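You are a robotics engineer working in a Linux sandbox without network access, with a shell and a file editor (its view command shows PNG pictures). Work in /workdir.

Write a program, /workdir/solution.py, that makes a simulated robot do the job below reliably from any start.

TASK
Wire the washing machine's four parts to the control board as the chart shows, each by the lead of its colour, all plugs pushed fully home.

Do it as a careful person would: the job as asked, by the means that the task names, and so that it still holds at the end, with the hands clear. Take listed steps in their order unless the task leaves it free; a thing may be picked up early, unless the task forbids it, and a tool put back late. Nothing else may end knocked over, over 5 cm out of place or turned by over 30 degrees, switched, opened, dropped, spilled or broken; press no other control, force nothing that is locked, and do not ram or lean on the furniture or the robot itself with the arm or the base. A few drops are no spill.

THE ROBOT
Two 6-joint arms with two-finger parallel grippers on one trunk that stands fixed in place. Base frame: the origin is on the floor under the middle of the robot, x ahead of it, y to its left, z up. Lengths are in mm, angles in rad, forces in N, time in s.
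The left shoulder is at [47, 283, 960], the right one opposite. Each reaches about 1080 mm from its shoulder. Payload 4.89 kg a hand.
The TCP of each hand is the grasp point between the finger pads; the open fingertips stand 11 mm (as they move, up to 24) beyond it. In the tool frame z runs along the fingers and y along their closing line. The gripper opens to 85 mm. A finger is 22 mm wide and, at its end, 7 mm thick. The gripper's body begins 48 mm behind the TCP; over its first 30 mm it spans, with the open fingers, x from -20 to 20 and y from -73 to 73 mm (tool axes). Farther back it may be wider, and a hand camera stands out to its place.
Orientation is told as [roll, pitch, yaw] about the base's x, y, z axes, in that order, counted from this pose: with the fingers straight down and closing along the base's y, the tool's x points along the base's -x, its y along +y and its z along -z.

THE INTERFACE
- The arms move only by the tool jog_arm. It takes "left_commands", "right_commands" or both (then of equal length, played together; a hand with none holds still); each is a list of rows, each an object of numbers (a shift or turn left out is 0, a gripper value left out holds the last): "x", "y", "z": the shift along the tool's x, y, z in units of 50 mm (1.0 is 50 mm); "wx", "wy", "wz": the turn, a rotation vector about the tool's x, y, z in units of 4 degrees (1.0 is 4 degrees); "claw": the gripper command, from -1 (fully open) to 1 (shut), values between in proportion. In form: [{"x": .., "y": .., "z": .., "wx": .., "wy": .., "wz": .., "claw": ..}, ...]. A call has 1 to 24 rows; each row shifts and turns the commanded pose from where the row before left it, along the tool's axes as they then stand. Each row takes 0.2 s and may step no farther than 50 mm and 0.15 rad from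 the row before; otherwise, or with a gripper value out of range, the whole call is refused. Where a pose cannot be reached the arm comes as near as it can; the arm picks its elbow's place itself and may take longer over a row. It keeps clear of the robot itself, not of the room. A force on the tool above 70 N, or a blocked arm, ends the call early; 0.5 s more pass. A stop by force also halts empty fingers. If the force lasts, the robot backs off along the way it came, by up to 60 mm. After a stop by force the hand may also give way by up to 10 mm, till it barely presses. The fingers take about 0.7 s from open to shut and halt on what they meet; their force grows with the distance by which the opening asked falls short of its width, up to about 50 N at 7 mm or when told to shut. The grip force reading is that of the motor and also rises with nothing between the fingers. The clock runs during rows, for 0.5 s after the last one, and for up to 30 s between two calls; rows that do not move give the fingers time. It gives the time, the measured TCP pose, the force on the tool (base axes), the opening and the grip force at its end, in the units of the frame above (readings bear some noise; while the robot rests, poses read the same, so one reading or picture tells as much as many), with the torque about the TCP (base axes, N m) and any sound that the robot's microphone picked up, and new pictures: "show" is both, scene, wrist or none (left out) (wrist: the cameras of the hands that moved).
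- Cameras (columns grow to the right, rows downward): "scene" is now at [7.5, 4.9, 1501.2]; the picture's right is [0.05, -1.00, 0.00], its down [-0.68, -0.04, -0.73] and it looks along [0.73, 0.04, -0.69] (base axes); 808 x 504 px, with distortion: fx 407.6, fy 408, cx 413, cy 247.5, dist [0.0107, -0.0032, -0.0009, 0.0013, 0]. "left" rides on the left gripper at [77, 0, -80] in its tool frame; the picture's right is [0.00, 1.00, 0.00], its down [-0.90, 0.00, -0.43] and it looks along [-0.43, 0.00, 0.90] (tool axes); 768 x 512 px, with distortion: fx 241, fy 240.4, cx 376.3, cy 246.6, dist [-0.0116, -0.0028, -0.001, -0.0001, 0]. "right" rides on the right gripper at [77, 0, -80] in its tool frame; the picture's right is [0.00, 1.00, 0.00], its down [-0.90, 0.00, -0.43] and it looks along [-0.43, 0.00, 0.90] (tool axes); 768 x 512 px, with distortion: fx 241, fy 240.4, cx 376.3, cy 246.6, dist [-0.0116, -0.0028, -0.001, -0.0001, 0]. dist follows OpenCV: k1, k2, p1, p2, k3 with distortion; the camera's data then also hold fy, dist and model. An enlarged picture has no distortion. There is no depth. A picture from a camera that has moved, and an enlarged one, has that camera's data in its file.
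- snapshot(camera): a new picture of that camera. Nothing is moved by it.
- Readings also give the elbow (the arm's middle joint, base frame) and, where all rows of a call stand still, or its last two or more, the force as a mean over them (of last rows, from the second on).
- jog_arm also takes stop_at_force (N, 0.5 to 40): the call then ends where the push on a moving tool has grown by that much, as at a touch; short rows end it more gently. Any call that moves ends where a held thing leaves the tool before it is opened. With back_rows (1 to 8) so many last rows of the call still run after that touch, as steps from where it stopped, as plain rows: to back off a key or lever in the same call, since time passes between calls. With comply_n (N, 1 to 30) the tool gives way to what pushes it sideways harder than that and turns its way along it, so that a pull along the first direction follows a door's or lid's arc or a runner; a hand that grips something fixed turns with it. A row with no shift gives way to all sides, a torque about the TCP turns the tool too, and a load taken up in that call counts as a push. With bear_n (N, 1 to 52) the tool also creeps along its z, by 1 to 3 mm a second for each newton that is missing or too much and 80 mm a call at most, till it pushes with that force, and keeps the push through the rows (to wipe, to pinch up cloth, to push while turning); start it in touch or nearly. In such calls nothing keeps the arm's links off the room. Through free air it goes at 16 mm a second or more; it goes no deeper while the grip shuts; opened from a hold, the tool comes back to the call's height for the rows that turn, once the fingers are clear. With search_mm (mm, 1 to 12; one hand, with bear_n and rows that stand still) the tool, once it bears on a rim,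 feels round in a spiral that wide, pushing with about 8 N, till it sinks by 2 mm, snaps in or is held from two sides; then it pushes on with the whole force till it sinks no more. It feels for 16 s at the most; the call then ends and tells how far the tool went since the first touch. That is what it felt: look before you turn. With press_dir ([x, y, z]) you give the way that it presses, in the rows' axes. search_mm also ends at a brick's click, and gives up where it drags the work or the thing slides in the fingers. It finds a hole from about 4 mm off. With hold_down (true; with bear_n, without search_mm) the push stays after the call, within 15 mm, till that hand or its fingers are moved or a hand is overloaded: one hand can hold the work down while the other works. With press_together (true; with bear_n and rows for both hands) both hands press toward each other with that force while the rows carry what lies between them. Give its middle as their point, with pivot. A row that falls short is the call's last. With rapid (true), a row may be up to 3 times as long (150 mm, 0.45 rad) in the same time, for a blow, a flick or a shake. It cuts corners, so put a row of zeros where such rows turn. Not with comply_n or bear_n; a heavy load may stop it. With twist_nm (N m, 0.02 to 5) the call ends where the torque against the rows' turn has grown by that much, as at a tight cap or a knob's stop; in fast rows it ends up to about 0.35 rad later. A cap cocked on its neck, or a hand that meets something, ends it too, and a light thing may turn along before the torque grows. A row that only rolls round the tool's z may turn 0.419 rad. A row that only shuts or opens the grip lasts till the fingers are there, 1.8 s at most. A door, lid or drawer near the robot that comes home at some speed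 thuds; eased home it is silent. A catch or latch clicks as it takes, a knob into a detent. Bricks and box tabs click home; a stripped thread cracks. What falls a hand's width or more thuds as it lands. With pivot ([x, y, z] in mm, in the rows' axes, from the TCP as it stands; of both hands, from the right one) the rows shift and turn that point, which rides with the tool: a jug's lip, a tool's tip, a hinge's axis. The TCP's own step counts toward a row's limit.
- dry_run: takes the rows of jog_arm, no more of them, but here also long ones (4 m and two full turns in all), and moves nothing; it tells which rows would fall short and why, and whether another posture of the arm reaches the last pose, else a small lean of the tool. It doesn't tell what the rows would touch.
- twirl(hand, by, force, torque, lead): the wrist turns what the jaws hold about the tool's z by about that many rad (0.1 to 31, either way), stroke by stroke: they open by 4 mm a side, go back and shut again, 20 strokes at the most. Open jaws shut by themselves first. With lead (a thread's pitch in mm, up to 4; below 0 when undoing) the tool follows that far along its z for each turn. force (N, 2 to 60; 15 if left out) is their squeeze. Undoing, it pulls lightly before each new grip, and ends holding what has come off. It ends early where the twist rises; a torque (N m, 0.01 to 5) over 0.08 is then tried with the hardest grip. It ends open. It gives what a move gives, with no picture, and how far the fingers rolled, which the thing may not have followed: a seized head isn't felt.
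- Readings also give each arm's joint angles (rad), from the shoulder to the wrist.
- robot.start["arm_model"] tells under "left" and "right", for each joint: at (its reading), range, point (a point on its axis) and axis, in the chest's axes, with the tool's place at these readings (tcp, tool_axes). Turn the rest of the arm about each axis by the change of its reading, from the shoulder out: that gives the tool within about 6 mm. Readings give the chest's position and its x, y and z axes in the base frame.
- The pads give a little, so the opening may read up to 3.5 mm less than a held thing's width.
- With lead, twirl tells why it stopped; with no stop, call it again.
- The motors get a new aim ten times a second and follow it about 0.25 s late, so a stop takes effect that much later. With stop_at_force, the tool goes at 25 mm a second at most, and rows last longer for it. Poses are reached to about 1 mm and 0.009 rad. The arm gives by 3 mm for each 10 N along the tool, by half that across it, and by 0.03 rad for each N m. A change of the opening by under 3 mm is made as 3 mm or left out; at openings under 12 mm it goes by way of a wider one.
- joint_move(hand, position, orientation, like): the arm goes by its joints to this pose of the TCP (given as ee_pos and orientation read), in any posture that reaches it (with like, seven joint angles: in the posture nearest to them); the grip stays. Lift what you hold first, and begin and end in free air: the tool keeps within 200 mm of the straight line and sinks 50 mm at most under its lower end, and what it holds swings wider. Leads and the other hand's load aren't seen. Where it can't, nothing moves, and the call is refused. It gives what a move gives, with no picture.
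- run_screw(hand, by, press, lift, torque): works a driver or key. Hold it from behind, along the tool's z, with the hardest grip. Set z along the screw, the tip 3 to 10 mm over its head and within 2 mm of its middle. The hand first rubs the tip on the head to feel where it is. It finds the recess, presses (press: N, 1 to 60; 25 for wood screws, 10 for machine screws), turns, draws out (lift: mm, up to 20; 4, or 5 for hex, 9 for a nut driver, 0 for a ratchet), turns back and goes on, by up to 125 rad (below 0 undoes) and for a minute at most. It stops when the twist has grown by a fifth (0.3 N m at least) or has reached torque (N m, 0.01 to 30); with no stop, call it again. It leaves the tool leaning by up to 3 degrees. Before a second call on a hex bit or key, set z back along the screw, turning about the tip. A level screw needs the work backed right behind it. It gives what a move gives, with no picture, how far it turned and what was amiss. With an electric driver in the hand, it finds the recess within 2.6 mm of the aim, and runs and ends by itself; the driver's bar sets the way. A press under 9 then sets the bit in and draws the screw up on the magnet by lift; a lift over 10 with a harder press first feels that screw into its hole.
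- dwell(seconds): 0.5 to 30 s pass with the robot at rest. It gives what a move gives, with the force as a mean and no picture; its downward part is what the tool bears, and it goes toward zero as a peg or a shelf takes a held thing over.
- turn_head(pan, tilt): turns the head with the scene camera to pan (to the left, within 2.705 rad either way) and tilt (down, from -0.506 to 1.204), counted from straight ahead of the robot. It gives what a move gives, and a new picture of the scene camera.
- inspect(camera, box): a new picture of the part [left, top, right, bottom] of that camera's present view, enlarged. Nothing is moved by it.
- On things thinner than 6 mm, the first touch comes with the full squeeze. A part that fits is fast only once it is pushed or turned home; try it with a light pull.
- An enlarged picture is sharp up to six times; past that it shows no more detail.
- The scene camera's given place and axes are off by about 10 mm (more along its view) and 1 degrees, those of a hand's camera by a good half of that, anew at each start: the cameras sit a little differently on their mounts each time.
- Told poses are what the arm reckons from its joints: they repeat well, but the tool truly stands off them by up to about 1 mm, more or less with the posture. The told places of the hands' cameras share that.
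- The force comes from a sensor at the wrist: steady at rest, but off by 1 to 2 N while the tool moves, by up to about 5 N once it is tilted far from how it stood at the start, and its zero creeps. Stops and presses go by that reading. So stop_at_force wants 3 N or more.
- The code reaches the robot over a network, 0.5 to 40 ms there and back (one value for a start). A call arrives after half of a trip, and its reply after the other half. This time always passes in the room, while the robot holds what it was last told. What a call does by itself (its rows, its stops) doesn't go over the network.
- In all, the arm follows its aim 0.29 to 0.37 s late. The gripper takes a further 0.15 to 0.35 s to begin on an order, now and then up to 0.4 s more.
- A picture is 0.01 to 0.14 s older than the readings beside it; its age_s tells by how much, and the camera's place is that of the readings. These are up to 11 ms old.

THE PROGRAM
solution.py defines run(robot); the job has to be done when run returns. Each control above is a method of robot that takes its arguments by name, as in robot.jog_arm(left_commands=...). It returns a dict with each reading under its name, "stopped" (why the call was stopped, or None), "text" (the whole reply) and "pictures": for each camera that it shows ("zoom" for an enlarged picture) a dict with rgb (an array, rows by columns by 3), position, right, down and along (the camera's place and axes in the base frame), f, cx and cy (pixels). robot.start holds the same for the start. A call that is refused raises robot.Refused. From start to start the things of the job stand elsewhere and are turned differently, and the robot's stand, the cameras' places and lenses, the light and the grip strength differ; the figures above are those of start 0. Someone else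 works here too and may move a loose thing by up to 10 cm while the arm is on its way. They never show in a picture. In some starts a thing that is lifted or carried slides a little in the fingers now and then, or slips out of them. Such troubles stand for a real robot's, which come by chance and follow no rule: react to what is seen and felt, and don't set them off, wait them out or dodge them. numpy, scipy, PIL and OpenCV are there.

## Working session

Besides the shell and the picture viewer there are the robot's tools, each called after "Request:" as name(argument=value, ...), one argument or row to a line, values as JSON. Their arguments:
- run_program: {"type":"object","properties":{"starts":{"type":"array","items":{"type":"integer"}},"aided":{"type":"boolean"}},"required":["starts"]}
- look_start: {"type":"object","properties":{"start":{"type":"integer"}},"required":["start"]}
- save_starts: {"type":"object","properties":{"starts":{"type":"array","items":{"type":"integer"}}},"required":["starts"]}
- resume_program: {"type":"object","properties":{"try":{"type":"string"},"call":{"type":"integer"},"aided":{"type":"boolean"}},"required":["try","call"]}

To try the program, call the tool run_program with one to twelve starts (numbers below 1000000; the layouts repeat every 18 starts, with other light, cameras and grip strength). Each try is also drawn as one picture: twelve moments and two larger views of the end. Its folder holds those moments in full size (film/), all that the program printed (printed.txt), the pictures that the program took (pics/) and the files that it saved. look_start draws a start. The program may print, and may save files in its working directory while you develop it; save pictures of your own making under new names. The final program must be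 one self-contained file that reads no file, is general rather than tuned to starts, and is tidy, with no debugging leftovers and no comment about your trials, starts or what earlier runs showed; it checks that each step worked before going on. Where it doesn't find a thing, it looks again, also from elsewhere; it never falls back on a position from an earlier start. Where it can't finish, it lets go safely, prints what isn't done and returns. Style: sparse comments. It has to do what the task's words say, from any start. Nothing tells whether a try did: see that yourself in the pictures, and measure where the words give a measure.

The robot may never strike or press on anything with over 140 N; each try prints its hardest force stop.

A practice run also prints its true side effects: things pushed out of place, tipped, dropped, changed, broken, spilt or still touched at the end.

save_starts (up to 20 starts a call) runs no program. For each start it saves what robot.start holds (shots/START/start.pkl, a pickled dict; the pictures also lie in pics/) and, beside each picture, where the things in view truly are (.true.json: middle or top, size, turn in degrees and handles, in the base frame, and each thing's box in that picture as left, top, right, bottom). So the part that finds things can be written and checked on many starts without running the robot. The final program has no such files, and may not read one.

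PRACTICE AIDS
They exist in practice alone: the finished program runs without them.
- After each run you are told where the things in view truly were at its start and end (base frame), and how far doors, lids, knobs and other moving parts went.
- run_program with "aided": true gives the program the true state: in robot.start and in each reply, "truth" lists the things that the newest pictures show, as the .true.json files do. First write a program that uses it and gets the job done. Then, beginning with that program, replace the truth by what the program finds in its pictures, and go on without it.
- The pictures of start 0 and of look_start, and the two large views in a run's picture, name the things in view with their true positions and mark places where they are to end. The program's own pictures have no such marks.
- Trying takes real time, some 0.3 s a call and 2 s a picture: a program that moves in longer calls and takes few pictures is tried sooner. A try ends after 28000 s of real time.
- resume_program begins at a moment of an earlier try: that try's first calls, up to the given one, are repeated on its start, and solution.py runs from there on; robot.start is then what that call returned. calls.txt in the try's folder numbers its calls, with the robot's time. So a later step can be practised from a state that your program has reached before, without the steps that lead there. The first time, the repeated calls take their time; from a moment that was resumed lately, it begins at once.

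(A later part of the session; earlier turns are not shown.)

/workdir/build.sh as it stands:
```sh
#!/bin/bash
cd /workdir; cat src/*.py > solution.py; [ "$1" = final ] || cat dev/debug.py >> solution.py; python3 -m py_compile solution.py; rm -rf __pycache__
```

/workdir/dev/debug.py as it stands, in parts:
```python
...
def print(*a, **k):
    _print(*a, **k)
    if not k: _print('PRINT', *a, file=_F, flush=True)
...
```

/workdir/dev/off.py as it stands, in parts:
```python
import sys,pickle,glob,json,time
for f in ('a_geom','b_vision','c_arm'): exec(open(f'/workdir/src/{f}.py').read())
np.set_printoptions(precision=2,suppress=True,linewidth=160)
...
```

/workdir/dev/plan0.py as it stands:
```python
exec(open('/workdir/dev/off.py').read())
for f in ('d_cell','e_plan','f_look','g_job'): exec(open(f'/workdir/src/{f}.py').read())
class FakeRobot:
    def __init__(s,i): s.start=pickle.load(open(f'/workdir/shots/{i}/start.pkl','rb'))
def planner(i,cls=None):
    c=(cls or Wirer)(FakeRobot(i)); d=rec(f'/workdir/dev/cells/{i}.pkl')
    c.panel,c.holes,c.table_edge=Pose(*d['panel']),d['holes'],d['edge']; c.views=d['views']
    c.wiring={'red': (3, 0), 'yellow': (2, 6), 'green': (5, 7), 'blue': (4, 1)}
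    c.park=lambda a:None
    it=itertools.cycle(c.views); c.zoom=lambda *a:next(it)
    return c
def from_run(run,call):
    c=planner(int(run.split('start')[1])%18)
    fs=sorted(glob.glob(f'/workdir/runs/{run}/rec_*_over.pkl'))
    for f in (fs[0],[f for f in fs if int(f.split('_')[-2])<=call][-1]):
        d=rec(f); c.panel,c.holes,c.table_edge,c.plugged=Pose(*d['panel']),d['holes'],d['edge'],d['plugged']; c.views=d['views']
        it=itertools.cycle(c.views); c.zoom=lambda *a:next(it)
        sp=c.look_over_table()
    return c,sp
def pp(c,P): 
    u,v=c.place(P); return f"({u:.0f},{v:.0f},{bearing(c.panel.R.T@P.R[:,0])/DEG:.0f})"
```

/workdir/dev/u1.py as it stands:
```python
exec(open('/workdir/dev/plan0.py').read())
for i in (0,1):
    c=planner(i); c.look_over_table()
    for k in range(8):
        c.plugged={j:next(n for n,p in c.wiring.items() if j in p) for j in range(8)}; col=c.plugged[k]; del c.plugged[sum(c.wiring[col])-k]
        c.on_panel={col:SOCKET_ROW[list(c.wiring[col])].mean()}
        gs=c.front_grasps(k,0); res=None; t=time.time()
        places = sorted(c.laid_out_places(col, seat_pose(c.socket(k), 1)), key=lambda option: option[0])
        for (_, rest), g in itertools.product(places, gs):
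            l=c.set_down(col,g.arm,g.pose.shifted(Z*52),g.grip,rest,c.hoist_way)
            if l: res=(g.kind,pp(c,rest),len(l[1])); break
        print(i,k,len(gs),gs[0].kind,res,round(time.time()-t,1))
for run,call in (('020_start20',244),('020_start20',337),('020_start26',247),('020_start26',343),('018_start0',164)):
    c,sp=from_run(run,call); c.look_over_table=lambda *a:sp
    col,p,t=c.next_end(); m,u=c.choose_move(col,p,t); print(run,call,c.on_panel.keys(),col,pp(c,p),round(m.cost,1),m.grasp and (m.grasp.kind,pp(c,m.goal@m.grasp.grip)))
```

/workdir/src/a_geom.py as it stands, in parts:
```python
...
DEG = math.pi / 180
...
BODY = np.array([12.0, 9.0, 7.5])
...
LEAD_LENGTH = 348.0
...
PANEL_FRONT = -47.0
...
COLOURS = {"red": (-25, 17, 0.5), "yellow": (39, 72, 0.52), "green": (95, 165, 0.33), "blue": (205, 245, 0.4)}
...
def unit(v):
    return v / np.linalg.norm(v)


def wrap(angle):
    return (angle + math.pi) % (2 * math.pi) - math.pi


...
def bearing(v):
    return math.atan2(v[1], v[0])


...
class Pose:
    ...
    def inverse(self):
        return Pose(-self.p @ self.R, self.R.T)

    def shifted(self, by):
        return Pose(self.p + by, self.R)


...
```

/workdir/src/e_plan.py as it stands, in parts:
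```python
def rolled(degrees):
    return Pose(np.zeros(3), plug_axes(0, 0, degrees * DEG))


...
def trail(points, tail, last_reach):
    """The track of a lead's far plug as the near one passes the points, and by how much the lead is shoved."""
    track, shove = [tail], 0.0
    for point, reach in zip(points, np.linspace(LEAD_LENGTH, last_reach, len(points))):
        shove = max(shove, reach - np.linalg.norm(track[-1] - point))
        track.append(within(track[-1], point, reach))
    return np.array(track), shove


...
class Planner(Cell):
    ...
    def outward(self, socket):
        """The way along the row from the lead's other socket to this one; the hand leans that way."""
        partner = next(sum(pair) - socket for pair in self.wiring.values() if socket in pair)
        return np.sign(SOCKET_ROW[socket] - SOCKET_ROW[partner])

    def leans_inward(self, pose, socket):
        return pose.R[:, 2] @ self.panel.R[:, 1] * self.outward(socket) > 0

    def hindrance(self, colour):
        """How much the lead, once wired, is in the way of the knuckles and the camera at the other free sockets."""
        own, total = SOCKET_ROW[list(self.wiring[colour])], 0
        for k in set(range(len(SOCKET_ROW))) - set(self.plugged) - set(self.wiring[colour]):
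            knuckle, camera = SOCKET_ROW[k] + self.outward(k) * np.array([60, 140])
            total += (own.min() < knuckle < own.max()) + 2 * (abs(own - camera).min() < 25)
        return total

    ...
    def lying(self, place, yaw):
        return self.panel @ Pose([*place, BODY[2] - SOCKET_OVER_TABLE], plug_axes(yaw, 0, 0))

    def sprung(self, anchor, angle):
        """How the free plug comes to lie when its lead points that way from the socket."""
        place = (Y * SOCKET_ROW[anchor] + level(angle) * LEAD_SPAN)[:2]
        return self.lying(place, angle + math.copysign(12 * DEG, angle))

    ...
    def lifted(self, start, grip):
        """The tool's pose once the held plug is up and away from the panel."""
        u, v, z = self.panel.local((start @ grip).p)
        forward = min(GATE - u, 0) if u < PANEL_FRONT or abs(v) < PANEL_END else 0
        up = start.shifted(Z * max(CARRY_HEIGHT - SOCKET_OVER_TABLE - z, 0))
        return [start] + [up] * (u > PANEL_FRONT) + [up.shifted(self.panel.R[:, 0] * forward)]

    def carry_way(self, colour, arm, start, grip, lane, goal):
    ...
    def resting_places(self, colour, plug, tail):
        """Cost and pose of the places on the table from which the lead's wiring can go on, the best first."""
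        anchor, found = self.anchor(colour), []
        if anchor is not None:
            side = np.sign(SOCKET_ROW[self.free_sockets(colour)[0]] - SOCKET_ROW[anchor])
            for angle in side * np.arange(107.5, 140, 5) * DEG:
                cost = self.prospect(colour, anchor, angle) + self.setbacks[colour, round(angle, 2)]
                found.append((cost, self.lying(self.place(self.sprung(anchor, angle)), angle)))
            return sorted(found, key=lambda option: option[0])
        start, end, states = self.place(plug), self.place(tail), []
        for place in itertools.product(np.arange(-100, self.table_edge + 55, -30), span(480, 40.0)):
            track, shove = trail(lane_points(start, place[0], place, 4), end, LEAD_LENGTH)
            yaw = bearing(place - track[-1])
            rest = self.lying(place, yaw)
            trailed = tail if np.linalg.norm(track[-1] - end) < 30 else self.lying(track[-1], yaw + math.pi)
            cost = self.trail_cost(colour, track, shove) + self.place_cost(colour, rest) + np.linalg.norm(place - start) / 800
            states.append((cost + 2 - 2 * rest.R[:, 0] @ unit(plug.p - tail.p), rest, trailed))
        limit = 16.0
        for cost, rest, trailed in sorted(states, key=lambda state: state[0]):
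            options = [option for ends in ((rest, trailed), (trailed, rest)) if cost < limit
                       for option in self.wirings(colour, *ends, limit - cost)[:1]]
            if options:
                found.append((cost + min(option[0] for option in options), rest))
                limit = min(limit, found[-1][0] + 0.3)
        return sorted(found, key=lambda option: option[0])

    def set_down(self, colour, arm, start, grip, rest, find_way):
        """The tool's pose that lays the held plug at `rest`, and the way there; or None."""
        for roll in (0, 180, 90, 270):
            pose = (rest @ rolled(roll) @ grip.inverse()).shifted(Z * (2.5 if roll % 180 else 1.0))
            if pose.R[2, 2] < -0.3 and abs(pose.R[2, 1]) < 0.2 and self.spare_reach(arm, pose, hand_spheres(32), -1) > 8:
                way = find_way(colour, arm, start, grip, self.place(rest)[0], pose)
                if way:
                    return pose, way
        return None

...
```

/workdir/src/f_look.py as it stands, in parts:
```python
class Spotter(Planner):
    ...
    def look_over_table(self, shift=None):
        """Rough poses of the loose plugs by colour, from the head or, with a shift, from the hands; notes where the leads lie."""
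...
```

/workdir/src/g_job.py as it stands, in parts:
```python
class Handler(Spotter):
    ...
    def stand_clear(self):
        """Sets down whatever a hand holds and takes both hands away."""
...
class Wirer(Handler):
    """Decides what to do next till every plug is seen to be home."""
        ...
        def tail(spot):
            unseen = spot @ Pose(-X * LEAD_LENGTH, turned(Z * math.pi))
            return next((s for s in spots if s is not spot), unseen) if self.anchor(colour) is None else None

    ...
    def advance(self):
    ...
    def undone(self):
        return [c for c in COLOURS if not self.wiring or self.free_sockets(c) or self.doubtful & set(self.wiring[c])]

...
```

```bash
cd /workdir && python3 - <<'E'
def sub(path, old, new, count=1):
    s=open(path).read(); assert s.count(old)>=1, (path, old[:60]); open(path,'w').write(s.replace(old,new,count))
sub('src/e_plan.py','''        return [start] + [up] * (u > PANEL_FRONT) + [up.shifted(self.panel.R[:, 0] * forward)]
''','''        away = up.shifted(self.panel.R[:, 0] * forward)
        return [start, away] if u < PANEL_FRONT else [start, up, away]
''')
sub('src/e_plan.py','''"""The tool's pose once the held plug is up and away from the panel."""''','''"""Corners of the tool's way that takes the held plug up and away from the panel."""''')
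E
python3 dev/u1.py; (python3 dev/p3.py 0 2 3 4 > /tmp/p1.txt & python3 dev/p3.py 11 15 6 8 > /tmp/p2.txt; wait; cat /tmp/p1.txt /tmp/p2.txt | sed 's/([^)]*)//g')
```

```text
0 0 4 ('left', 35, False) (('left', 35, False), '(-115,-230,-90)', 67) 0.0
0 1 8 ('left', 35, False) (('left', 35, False), '(-115,453,90)', 68) 0.0
0 2 8 ('left', 35, False) (('left', 35, False), '(-155,-429,-90)', 67) 0.0
0 3 8 ('left', 35, False) (('left', 35, False), '(-115,-230,-90)', 68) 0.0
0 4 8 ('left', 35, False) (('left', 35, False), '(-115,453,90)', 68) 0.0
0 5 8 ('right', 35, False) (('right', 35, False), '(-155,209,90)', 67) 0.0
0 6 8 ('right', 35, False) (('right', 35, False), '(-155,-429,-90)', 69) 0.0
0 7 8 ('right', 35, False) (('right', 35, False), '(-155,209,90)', 67) 0.0
1 0 8 ('left', 35, False) (('right', 35, False), '(-115,-231,-90)', 69) 0.1
1 1 8 ('left', 35, False) (('left', 35, False), '(-155,453,90)', 69) 0.1
1 2 8 ('right', 35, False) (('right', 35, False), '(-155,-429,-90)', 67) 0.0
1 3 8 ('right', 35, False) (('right', 35, False), '(-115,-231,-90)', 70) 0.1
1 4 8 ('right', 35, False) (('right', 35, False), '(-155,453,90)', 67) 0.0
1 5 7 ('right', 35, False) (('right', 35, False), '(-115,209,90)', 67) 0.0
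1 6 4 ('right', 35, False) (('right', 35, False), '(-155,-429,-90)', 68) 0.0
1 7 4 ('right', 35, False) (('right', 35, False), '(-115,209,90)', 67) 0.0
020_start20 244 dict_keys(['red', 'green', 'blue']) green (-114,-274,-94) -0.2 (('right', 15, False), '(-115,-451,-90)')
020_start20 337 dict_keys(['red', 'yellow', 'green', 'blue']) green (-129,-442,-100) 0.5 (('right', 15, False), '(-115,234,90)')
020_start26 247 dict_keys(['red', 'yellow', 'blue']) yellow (-143,-224,-132) -0.4 (('right', 15, False), '(-115,-369,-90)')
020_start26 343 dict_keys(['red', 'yellow', 'green', 'blue']) yellow (-114,-214,-155) 0.2 (('right', 15, False), '(-115,-455,-90)')
018_start0 164 dict_keys(['red', 'green', 'blue']) blue (-140,106,91) -0.5 (('left', 15, False), '(-115,306,90)')

== 0 [839.  40.] b l15 0.5 U | g r15 7.9 S | g l40 5.1 >5 | g r52 4.3 >7 | b l15 4.2 S | b r40 2.6 >4 | b l52 1.8 >1 | y l58 2.6 >2 | y r40 2.3 >6 | r r15 2.8 S | r r52 1.0 >3 | r l58 0.2 >0 | 
== 2 [ 840. -111.] g l15 1.3 U | b l15 5.4 U | g l15 4.9 S | g r58 3.5 >7 | g r52 4.5 >5 | b r52 2.8 >4 | b l40 2.5 >1 | y r15 3.3 S | y l58 1.8 >2 | y r58 1.7 >6 | r r15 2.6 S | r r58 0.8 >3 | r l40 0.7 >0 | 
== 3 [890.  39.] y r15 0.4 U | b l15 7.1 S | b r40 5.6 >4 | b l40 4.8 >1 | r l15 5.3 S | r r40 3.4 >3 | r l46 2.1 >0 | g r0 5.3 S | g l40 3.0 >5 | g r46 2.2 >7 | y r15 7.2 S | y r58 5.4 >6 | y l15 6.2 S | y l36f 3.0 >2 | 
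== 4 [841. -10.] g l35 4.6 U | g r15 6.7 S | g l40 5.0 >5 | g r58 4.1 >7 | b l15 5.2 S | b r52 3.6 >4 | b l46 2.1 >1 | r r15 3.9 S | r r52 2.1 >3 | r l52 1.8 >0 | y r15 2.3 S | y l58 0.7 >2 | y r40 0.7 >6 | 
== 11 [840. -10.] y r15 0.3 U | b l15 5.5 U | r r15 6.2 S | r r52 4.5 >3 | r l52 4.0 >0 | b l15 6.3 S | b r58 4.7 >4 | b l46 4.4 >1 | g r15 4.8 S | g l40 2.8 >5 | g r58 1.6 >7 | y l15 2.2 S | y l58 0.7 >2 | y r46 0.6 >6 | 
== 15 [841. -10.] y r15 1.0 U | r l15 0.3 U | b r40 4.4 >4 | b l46 3.5 >1 | r l15 3.8 S | r r58 2.1 >3 | r l52 1.8 >0 | g r15 5.9 S | g l40 3.7 >5 | g r58 1.6 >7 | y r15 2.2 S | y l58 0.7 >2 | y r46 0.7 >6 | 
== 6 [890. -61.] b l15 1.1 U | g r46 7.8 >7 | g r52 7.5 >5 SPIN140 | b l15 6.1 S | b r52 4.7 >4 | b l30f 4.4 >1 | y l15 4.1 S | y l58 2.6 >2 | y r40 2.3 >6 | r r15 3.0 S | r r58 1.2 >3 | r l34 0.9 >0 | 
== 8 [841. -11.] b r52 4.0 >4 | b l52 3.6 >1 | r l15 4.7 S | r r40 2.8 >3 | r l52 1.8 >0 | g r15 6.0 S | g l40 3.7 >5 | g r58 1.8 >7 | y l15 2.1 S | y l58 0.7 >2 | y r46 0.7 >6 | 
```

```bash
cd /workdir && cat > dev/u2.py <<'E'
exec(open('/workdir/dev/plan0.py').read())
c=planner(0)
for n in range(3):
  for done in itertools.combinations(COLOURS,n):
    c.plugged={k:col for col in done for k in c.wiring[col]}
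    print([d[0] for d in done],{col[0]:int(c.hindrance(col)) for col in COLOURS if col not in done},end='; ')
E
python3 dev/u2.py; cat > dev/x2.py <<'E'

def run(robot):
    w = Wirer(robot)
    for _ in range(STEPS):
        if not w.undone(): break
        try: w.advance()
        except (Trouble, robot.Refused) as trouble:
            print(trouble); w.stand_clear()
    w.stand_clear(); w.look_over_table()
E
echo 'STEPS=8' > dev/steps.py; python3 dev/mkresume.py 020_start20 371 dev/steps.py dev/x2.py
```

```text
[] {'r': 2, 'y': 7, 'g': 2, 'b': 2}; ['r'] {'y': 6, 'g': 2, 'b': 2}; ['y'] {'r': 1, 'g': 1, 'b': 1}; ['g'] {'r': 2, 'y': 4, 'b': 1}; ['b'] {'r': 1, 'y': 4, 'g': 1}; ['r', 'y'] {'g': 1, 'b': 1}; ['r', 'g'] {'y': 3, 'b': 1}; ['r', 'b'] {'y': 3, 'g': 1}; ['y', 'g'] {'r': 1, 'b': 0}; ['y', 'b'] {'r': 0, 'g': 0}; ['g', 'b'] {'r': 1, 'y': 1}; {3: 'red', 0: 'red', 1: 'blue', 4: 'blue', 2: 'yellow', 6: 'yellow', 7: 'green'} ['scene', 'right', 'left']
```

Request:
resume_program(
  try="020_start20",
  call=371,
)

```text
start 20: the program ran to its end; ended at 1207 s after 138 calls; force stops 0; side effects: none; picture: runs/024_start20/film.png
truly, at the start (base frame, mm): red lead middle [789.0, -375.0, 743.0]; red plug middle [750.0, -202.0, 747.0], turned 15.0 degrees; red plug middle [839.0, -543.0, 747.0], turned -165.0 degrees; blue lead middle [658.0, 144.0, 743.0]; blue plug middle [669.0, 320.0, 747.0], turned -4.0 degrees; blue plug middle [647.0, -33.0, 747.0], turned 176.0 degrees; yellow lead middle [678.0, -309.0, 743.0]; yellow plug middle [705.0, -135.0, 747.0], turned -9.0 degrees; yellow plug middle [651.0, -484.0, 747.0], turned 171.0 degrees; green lead middle [664.0, 59.0, 744.0]; green plug middle [655.0, 235.0, 747.0],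 turned -2.0 degrees; green plug middle [643.0, -118.0, 747.0], turned 178.0 degrees
truly, at the end (base frame, mm): red lead middle [850.0, 42.0, 859.0]; red plug middle [840.0, 165.0, 796.0], turned 0.0 degrees; red plug middle [840.0, -86.0, 796.0], turned -180.0 degrees; blue lead middle [806.0, -47.0, 851.0]; blue plug middle [840.0, 60.0, 796.0], turned -1.0 degrees; blue plug middle [840.0, -134.0, 797.0], turned -180.0 degrees; yellow lead middle [822.0, -167.0, 842.0]; yellow plug middle [840.0, -38.0, 796.0], turned 0.0 degrees; yellow plug middle [840.0, -280.0, 796.0], turned -179.0 degrees; green lead middle [806.0, -239.0, 770.0]; green plug middle [730.0, -351.0, 751.0], turned 118.0 degrees; green plug middle [840.0, -182.0, 796.0], turned -180.0 degrees
the green plug can't be reached
```

```bash
cd /workdir && python3 dev/sum.py runs/024_start20 | cut -c1-300; grep 'look_over' runs/024_start20/trace.txt | cut -c1-160
```

```text
== runs/024_start20 [509 1207s] look_over_table  -> y:(90,-15,19|105,0,-0) g:(-1
@373 g (12,-117,20|-21,-0,0)0.61 inf None None !! the green plug can't be reached o14.8 <pop> UNPLUG
@405 g (-103,-27,9|-173,-0,90)0.71 5.6 r15w15 (-100,-160,10|-85,-0,90) la0.77 o15.3
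@425 g (-101,-155,10|-118,-1,90)0.64 2.1 r15w15 (-100,-240,10|-85,-0,90) la0.77 o14.8
@444 g (-100,-236,10|-117,-1,90)0.65 3.6 r15w15 (-100,-320,10|-84,-0,90) la0.79 o15.3
@463 g (-102,-315,10|-116,-1,90)0.65 6.2 r15w15 (-130,-480,10|-89,0,90) la0.75 o15.3
@482 g (-155,-175,13|14,-0,51)0.74 2.2 r58w15 5 la0.68 o15.3 mg0.85 STOP@501 e-7 b30 <snap>
[373 0s] look_over_table  -> y:(82,-70,19|-111,-0,-0)(93,-6,19|119,0,0) g:(11,-118,20|-19,-0,-0) X  P [('g', -203)]
[382 862s] look_over_table  -> y:(87,-69,20|77,0,0)(92,-6,19|120,0,0) g:(11,-118,20|-20,0,-0) X  P [('g', -204)]
[388 878s] look_over_table  ->  X  P [('g', -204)]
[405 952s] look_over_table  -> y:(84,-59,19|93,-0,0) g:(-131,188,7|50,0,-0)(-100,-28,8|173,1,1) X  P []
[425 999s] look_over_table  -> y:(88,-19,19|-154,0,-0)(79,-51,19|-128,0,-0) g:(-99,-156,7|-119,0,0)(-130,142,8|23,0,-0) X  P []
[444 1043s] look_over_table  -> y:(92,-12,19|-59,0,0)(80,-51,20|-127,0,-0) g:(-97,-237,7|-119,0,-0)(-137,62,7|21,0,0) X  P []
[463 1087s] look_over_table  -> y:(92,-12,19|-59,0,0)(79,-52,20|-127,0,-0) g:(-99,-317,8|-118,-0,-0)(-139,-18,8|22,0,0) X  P []
[482 1135s] look_over_table  -> y:(92,-12,19|-59,0,0) g:(-128,-478,7|-122,0,-0)(-150,-178,8|12,0,-0) X  P []
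[509 1207s] look_over_table  -> y:(90,-15,19|105,0,-0) g:(-103,-243,8|174,1,-0)(40,-78,20|155,-0,0) X  P [('g', -76)]
```

View /workdir/runs/024_start20/film.png

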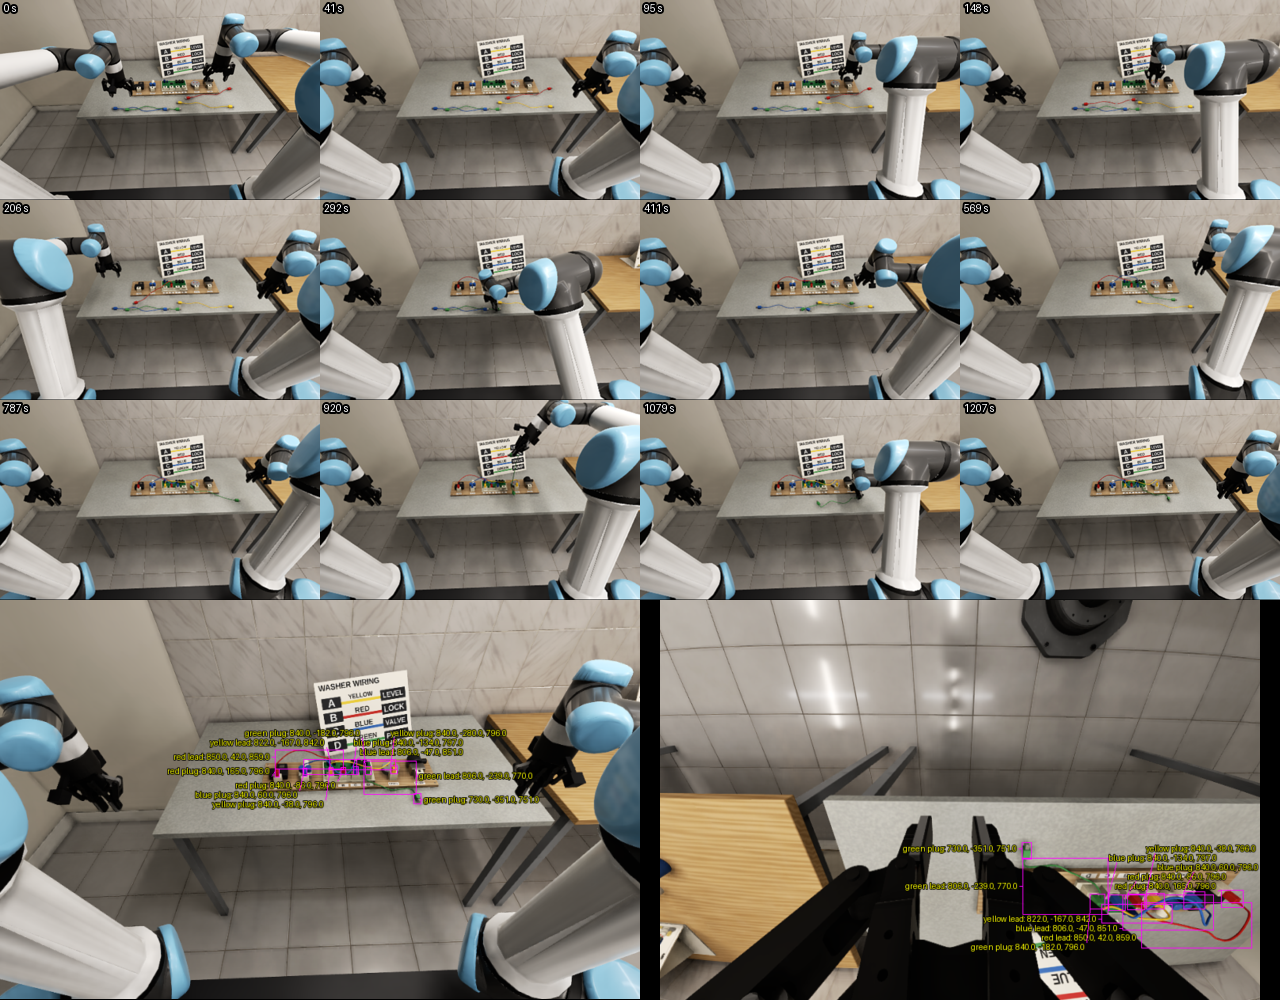

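```bash
cd /workdir && cat > dev/ed.py <<'E'
def sub(path, old, new, count=1):
    path='/workdir/'+path; s=open(path).read(); assert s.count(old)>=1, (path, old[:60]); open(path,'w').write(s.replace(old,new,count))
def cut(path, start, end, new):
    path='/workdir/'+path; s=open(path).read(); i=s.index(start); j=len(s) if end is None else s.index(end,i+1); open(path,'w').write(s[:i]+new+s[j:])
A,B,C,D,P,F,G=['src/'+n+'.py' for n in ('a_geom','b_vision','c_arm','d_cell','e_plan','f_look','g_job')]
E
python3 - <<'E'
exec(open('/workdir/dev/ed.py').read())
sub(P,"* self.outward(socket) > 0\n","* self.outward(socket) > 0.2\n")
sub(P,'''    def sprung(self''','''    def dragged(self, plug, along, place, now_along):
        """How a plug comes to lie at another place; it keeps its side up and its angle to the lead's chord."""
        if abs(plug.R[2, 0]) > 0.75:
            return self.lying(place, now_along)
        bend = np.clip(wrap(bearing(self.panel.R.T @ plug.R[:, 0]) - along), -50 * DEG, 50 * DEG)
        flat = self.lying(place, now_along + bend)
        return flat if abs(plug.R[2, 2]) > abs(plug.R[2, 1]) else flat.shifted(Z * (BODY[1] - BODY[2])) @ rolled(90)

    def sprung(self''')
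sub(P,'''            yaw = bearing(place - track[-1])
            rest = self.lying(place, yaw)
            trailed = tail if np.linalg.norm(track[-1] - end) < 30 else self.lying(track[-1], yaw + math.pi)
''','''            before, after = bearing(start - end), bearing(place - track[-1])
            rest = self.dragged(plug, before, place, after)
            trailed = tail if np.linalg.norm(track[-1] - end) < 30 else self.dragged(tail, before + math.pi, track[-1], after + math.pi)
''')
sub(P,"cost + 2 - 2 * rest.R[:, 0] @ unit(plug.p - tail.p), rest","cost + 2 - 2 * math.cos(after - before), rest")
sub(P,'''            pose = (rest @ rolled(roll) @ grip.inverse()).shifted(Z * (2.5 if roll % 180 else 1.0))
''','''            plug = rest @ rolled(roll)
            pose = plug.shifted(Z * (self.table + BODY @ abs(plug.R[2]) + 1 - plug.p[2])) @ grip.inverse()
''')
sub(P,'''    track, shove = [tail], 0.0
    for point, reach in zip(points, np.linspace(LEAD_LENGTH, last_reach, len(points))):
        shove = max(shove, reach - np.linalg.norm(track[-1] - point))
''','''    track, shove, slack = [tail], 0.0, max(LEAD_LENGTH - 20 - np.linalg.norm(points[0] - tail), 0)
    for point, reach in zip(points, np.linspace(LEAD_LENGTH, last_reach, len(points))):
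        shove = max(shove, reach - slack - np.linalg.norm(track[-1] - point))
''')
E
echo 'STEPS=12' > dev/steps.py; python3 dev/mkresume.py 020_start26 442 dev/steps.py dev/x2.py
```

```text
{4: 'blue', 1: 'blue', 3: 'red', 0: 'red', 5: 'green', 7: 'green', 6: 'yellow'} ['scene', 'right', 'left']
```

Request:
resume_program(
  try="020_start26",
  call=442,
)

```text
start 26: the program ran to its end; ended at 1410 s after 146 calls; force stops 0; side effects: none; picture: runs/025_start26/film.png
truly, at the start (base frame, mm): red lead middle [735.0, -243.0, 743.0]; red plug middle [739.0, -66.0, 747.0], turned -1.0 degrees; red plug middle [732.0, -419.0, 747.0], turned 179.0 degrees; blue lead middle [659.0, 197.0, 743.0]; blue plug middle [639.0, 372.0, 747.0], turned 7.0 degrees; blue plug middle [679.0, 21.0, 747.0], turned -173.0 degrees; yellow lead middle [699.0, -237.0, 743.0]; yellow plug middle [700.0, -60.0, 747.0], turned 0.0 degrees; yellow plug middle [698.0, -413.0, 747.0], turned 180.0 degrees; green lead middle [764.0, 253.0, 743.0]; green plug middle [801.0, 426.0, 747.0], turned -11.0 degrees; green plug middle [735.0, 79.0, 747.0], turned 169.0 degrees
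truly, at the end (base frame, mm): red lead middle [853.0, 142.0, 860.0]; red plug middle [840.0, 265.0, 796.0], turned 0.0 degrees; red plug middle [840.0, 14.0, 796.0], turned 180.0 degrees; blue lead middle [886.0, 72.0, 839.0]; blue plug middle [840.0, 160.0, 796.0], turned 0.0 degrees; blue plug middle [839.0, -34.0, 796.0], turned 180.0 degrees; yellow lead middle [838.0, -47.0, 824.0]; yellow plug middle [840.0, -180.0, 796.0], turned -180.0 degrees; yellow plug middle [840.0, 62.0, 796.0], turned 180.0 degrees; green lead middle [855.0, -194.0, 872.0]; green plug middle [840.0, -82.0, 796.0], turned 0.0 degrees; green plug middle [840.0, -280.0, 796.0], turned 180.0 degrees
the yellow plug can't be reached
```

```bash
cd /workdir && python3 dev/sum.py runs/025_start26 | cut -c1-400;  python3 dev/mkresume.py 018_start0 269 dev/steps.py dev/x2.py
```

```text
== runs/025_start26 [588 1410s] look_over_table  -> y:(99,-68,20|92,0,0)(99,-76,
@444 y (-21,-49,32|-168,-1,90)0.68 inf None None !! the yellow plug can't be reached o15.1 <pop> UNPLUG
@476 y (-97,57,11|-28,-0,77)0.66 3.2 l15fw15 (-160,-200,10|-43,-0,90) la0.78 o15.1
@497 y (-158,73,8|21,0,0)0.70 1.0 l58w18 2 la0.83 o18.1 tip7 mg0.86[-2.6, 0.9, -1.6] e-7 b30 <snap>
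@525 y (-82,-79,18|-108,-39,-180)0.76 0.0 r58w18 6 la0.83 o18.1 mg0.86 e-7 b30 <snap> g0:-0.03/0.75 g1:-0.08/0.76 g2:0.23/0.79 g3:0.16/0.66 g4:0.08/0.71 g5:1.00/0.79 g6:0.62/0.80 g7:0.55/0.78 o15.1 b30 b38 b36 b52 BACK [ 0.6  0.1 24.3] open 8.8 AGAIN g5:0.48/0.76
{3: 'red', 0: 'red', 5: 'green', 7: 'green', 2: 'yellow', 6: 'yellow', 1: 'blue'} ['scene', 'right', 'left']
```

Request:
resume_program(
  try="018_start0",
  call=269,
)

```text
start 0: the program ran to its end; ended at 1027 s after 139 calls; force stops 0; side effects: none; picture: runs/026_start0/film.png
truly, at the start (base frame, mm): red lead middle [753.0, -239.0, 743.0]; red plug middle [736.0, -63.0, 747.0], turned 6.0 degrees; red plug middle [771.0, -414.0, 747.0], turned -174.0 degrees; blue lead middle [753.0, 346.0, 744.0]; blue plug middle [758.0, 524.0, 747.0], turned 1.0 degrees; blue plug middle [767.0, 171.0, 747.0], turned -179.0 degrees; yellow lead middle [660.0, -119.0, 743.0]; yellow plug middle [640.0, 57.0, 747.0], turned 6.0 degrees; yellow plug middle [679.0, -294.0, 747.0], turned -174.0 degrees; green lead middle [724.0, 189.0, 743.0]; green plug middle [764.0, 361.0, 747.0], turned -13.0 degrees; green plug middle [684.0, 17.0, 747.0], turned 167.0 degrees
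truly, at the end (base frame, mm): red lead middle [853.0, 192.0, 858.0]; red plug middle [840.0, 315.0, 796.0], turned 0.0 degrees; red plug middle [840.0, 64.0, 796.0], turned 180.0 degrees; blue lead middle [830.0, 92.0, 816.0]; blue plug middle [840.0, 16.0, 796.0], turned 0.0 degrees; blue plug middle [840.0, 210.0, 796.0], turned -180.0 degrees; yellow lead middle [828.0, -11.0, 859.0]; yellow plug middle [840.0, 112.0, 796.0], turned 0.0 degrees; yellow plug middle [840.0, -130.0, 796.0], turned -180.0 degrees; green lead middle [840.0, -141.0, 877.0]; green plug middle [840.0, -32.0, 796.0], turned 0.0 degrees; green plug middle [840.0, -230.0, 796.0], turned -180.0 degrees
```

```bash
cd /workdir && python3 dev/sum.py runs/026_start0 | cut -c1-400
```

```text
== runs/026_start0 [408 1027s] look_over_table  -> y:(39,77,20|-173,-1,-1) g:(3
 o14.8 <pop> UNPLUG
@294 b (-89,-86,9|138,0,90)0.74 -0.3 r15w15 (-115,168,10|90,-0,90) HOIST la0.79 o14.8
@316 b (-119,172,11|77,-9,90)0.74 2.5 l15w15 (-130,280,10|80,-0,90) la0.84 o14.8
@336 b (-140,-31,10|1,-0,92)0.67 2.8 l58w15 4 la0.77 o15.1 mg0.80 e-7 b30 <snap>
@363 b (-147,144,8|105,-0,-0)0.69 0.0 l58w18 1 la0.77 o18.0 mg0.87 e-7 b30 <snap> g0:0.11/0.78 g1:0.16/0.79 g2:-0.20/0.63 g3:-0.15/0.85 g4:-0.27/0.69 g5:-0.33/0.78 g6:0.10/0.80 g7:-0.19/0.78
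```

```bash
cd /workdir && ./build.sh && cp -r src /tmp/src_v6
```

```text
(no output)
```

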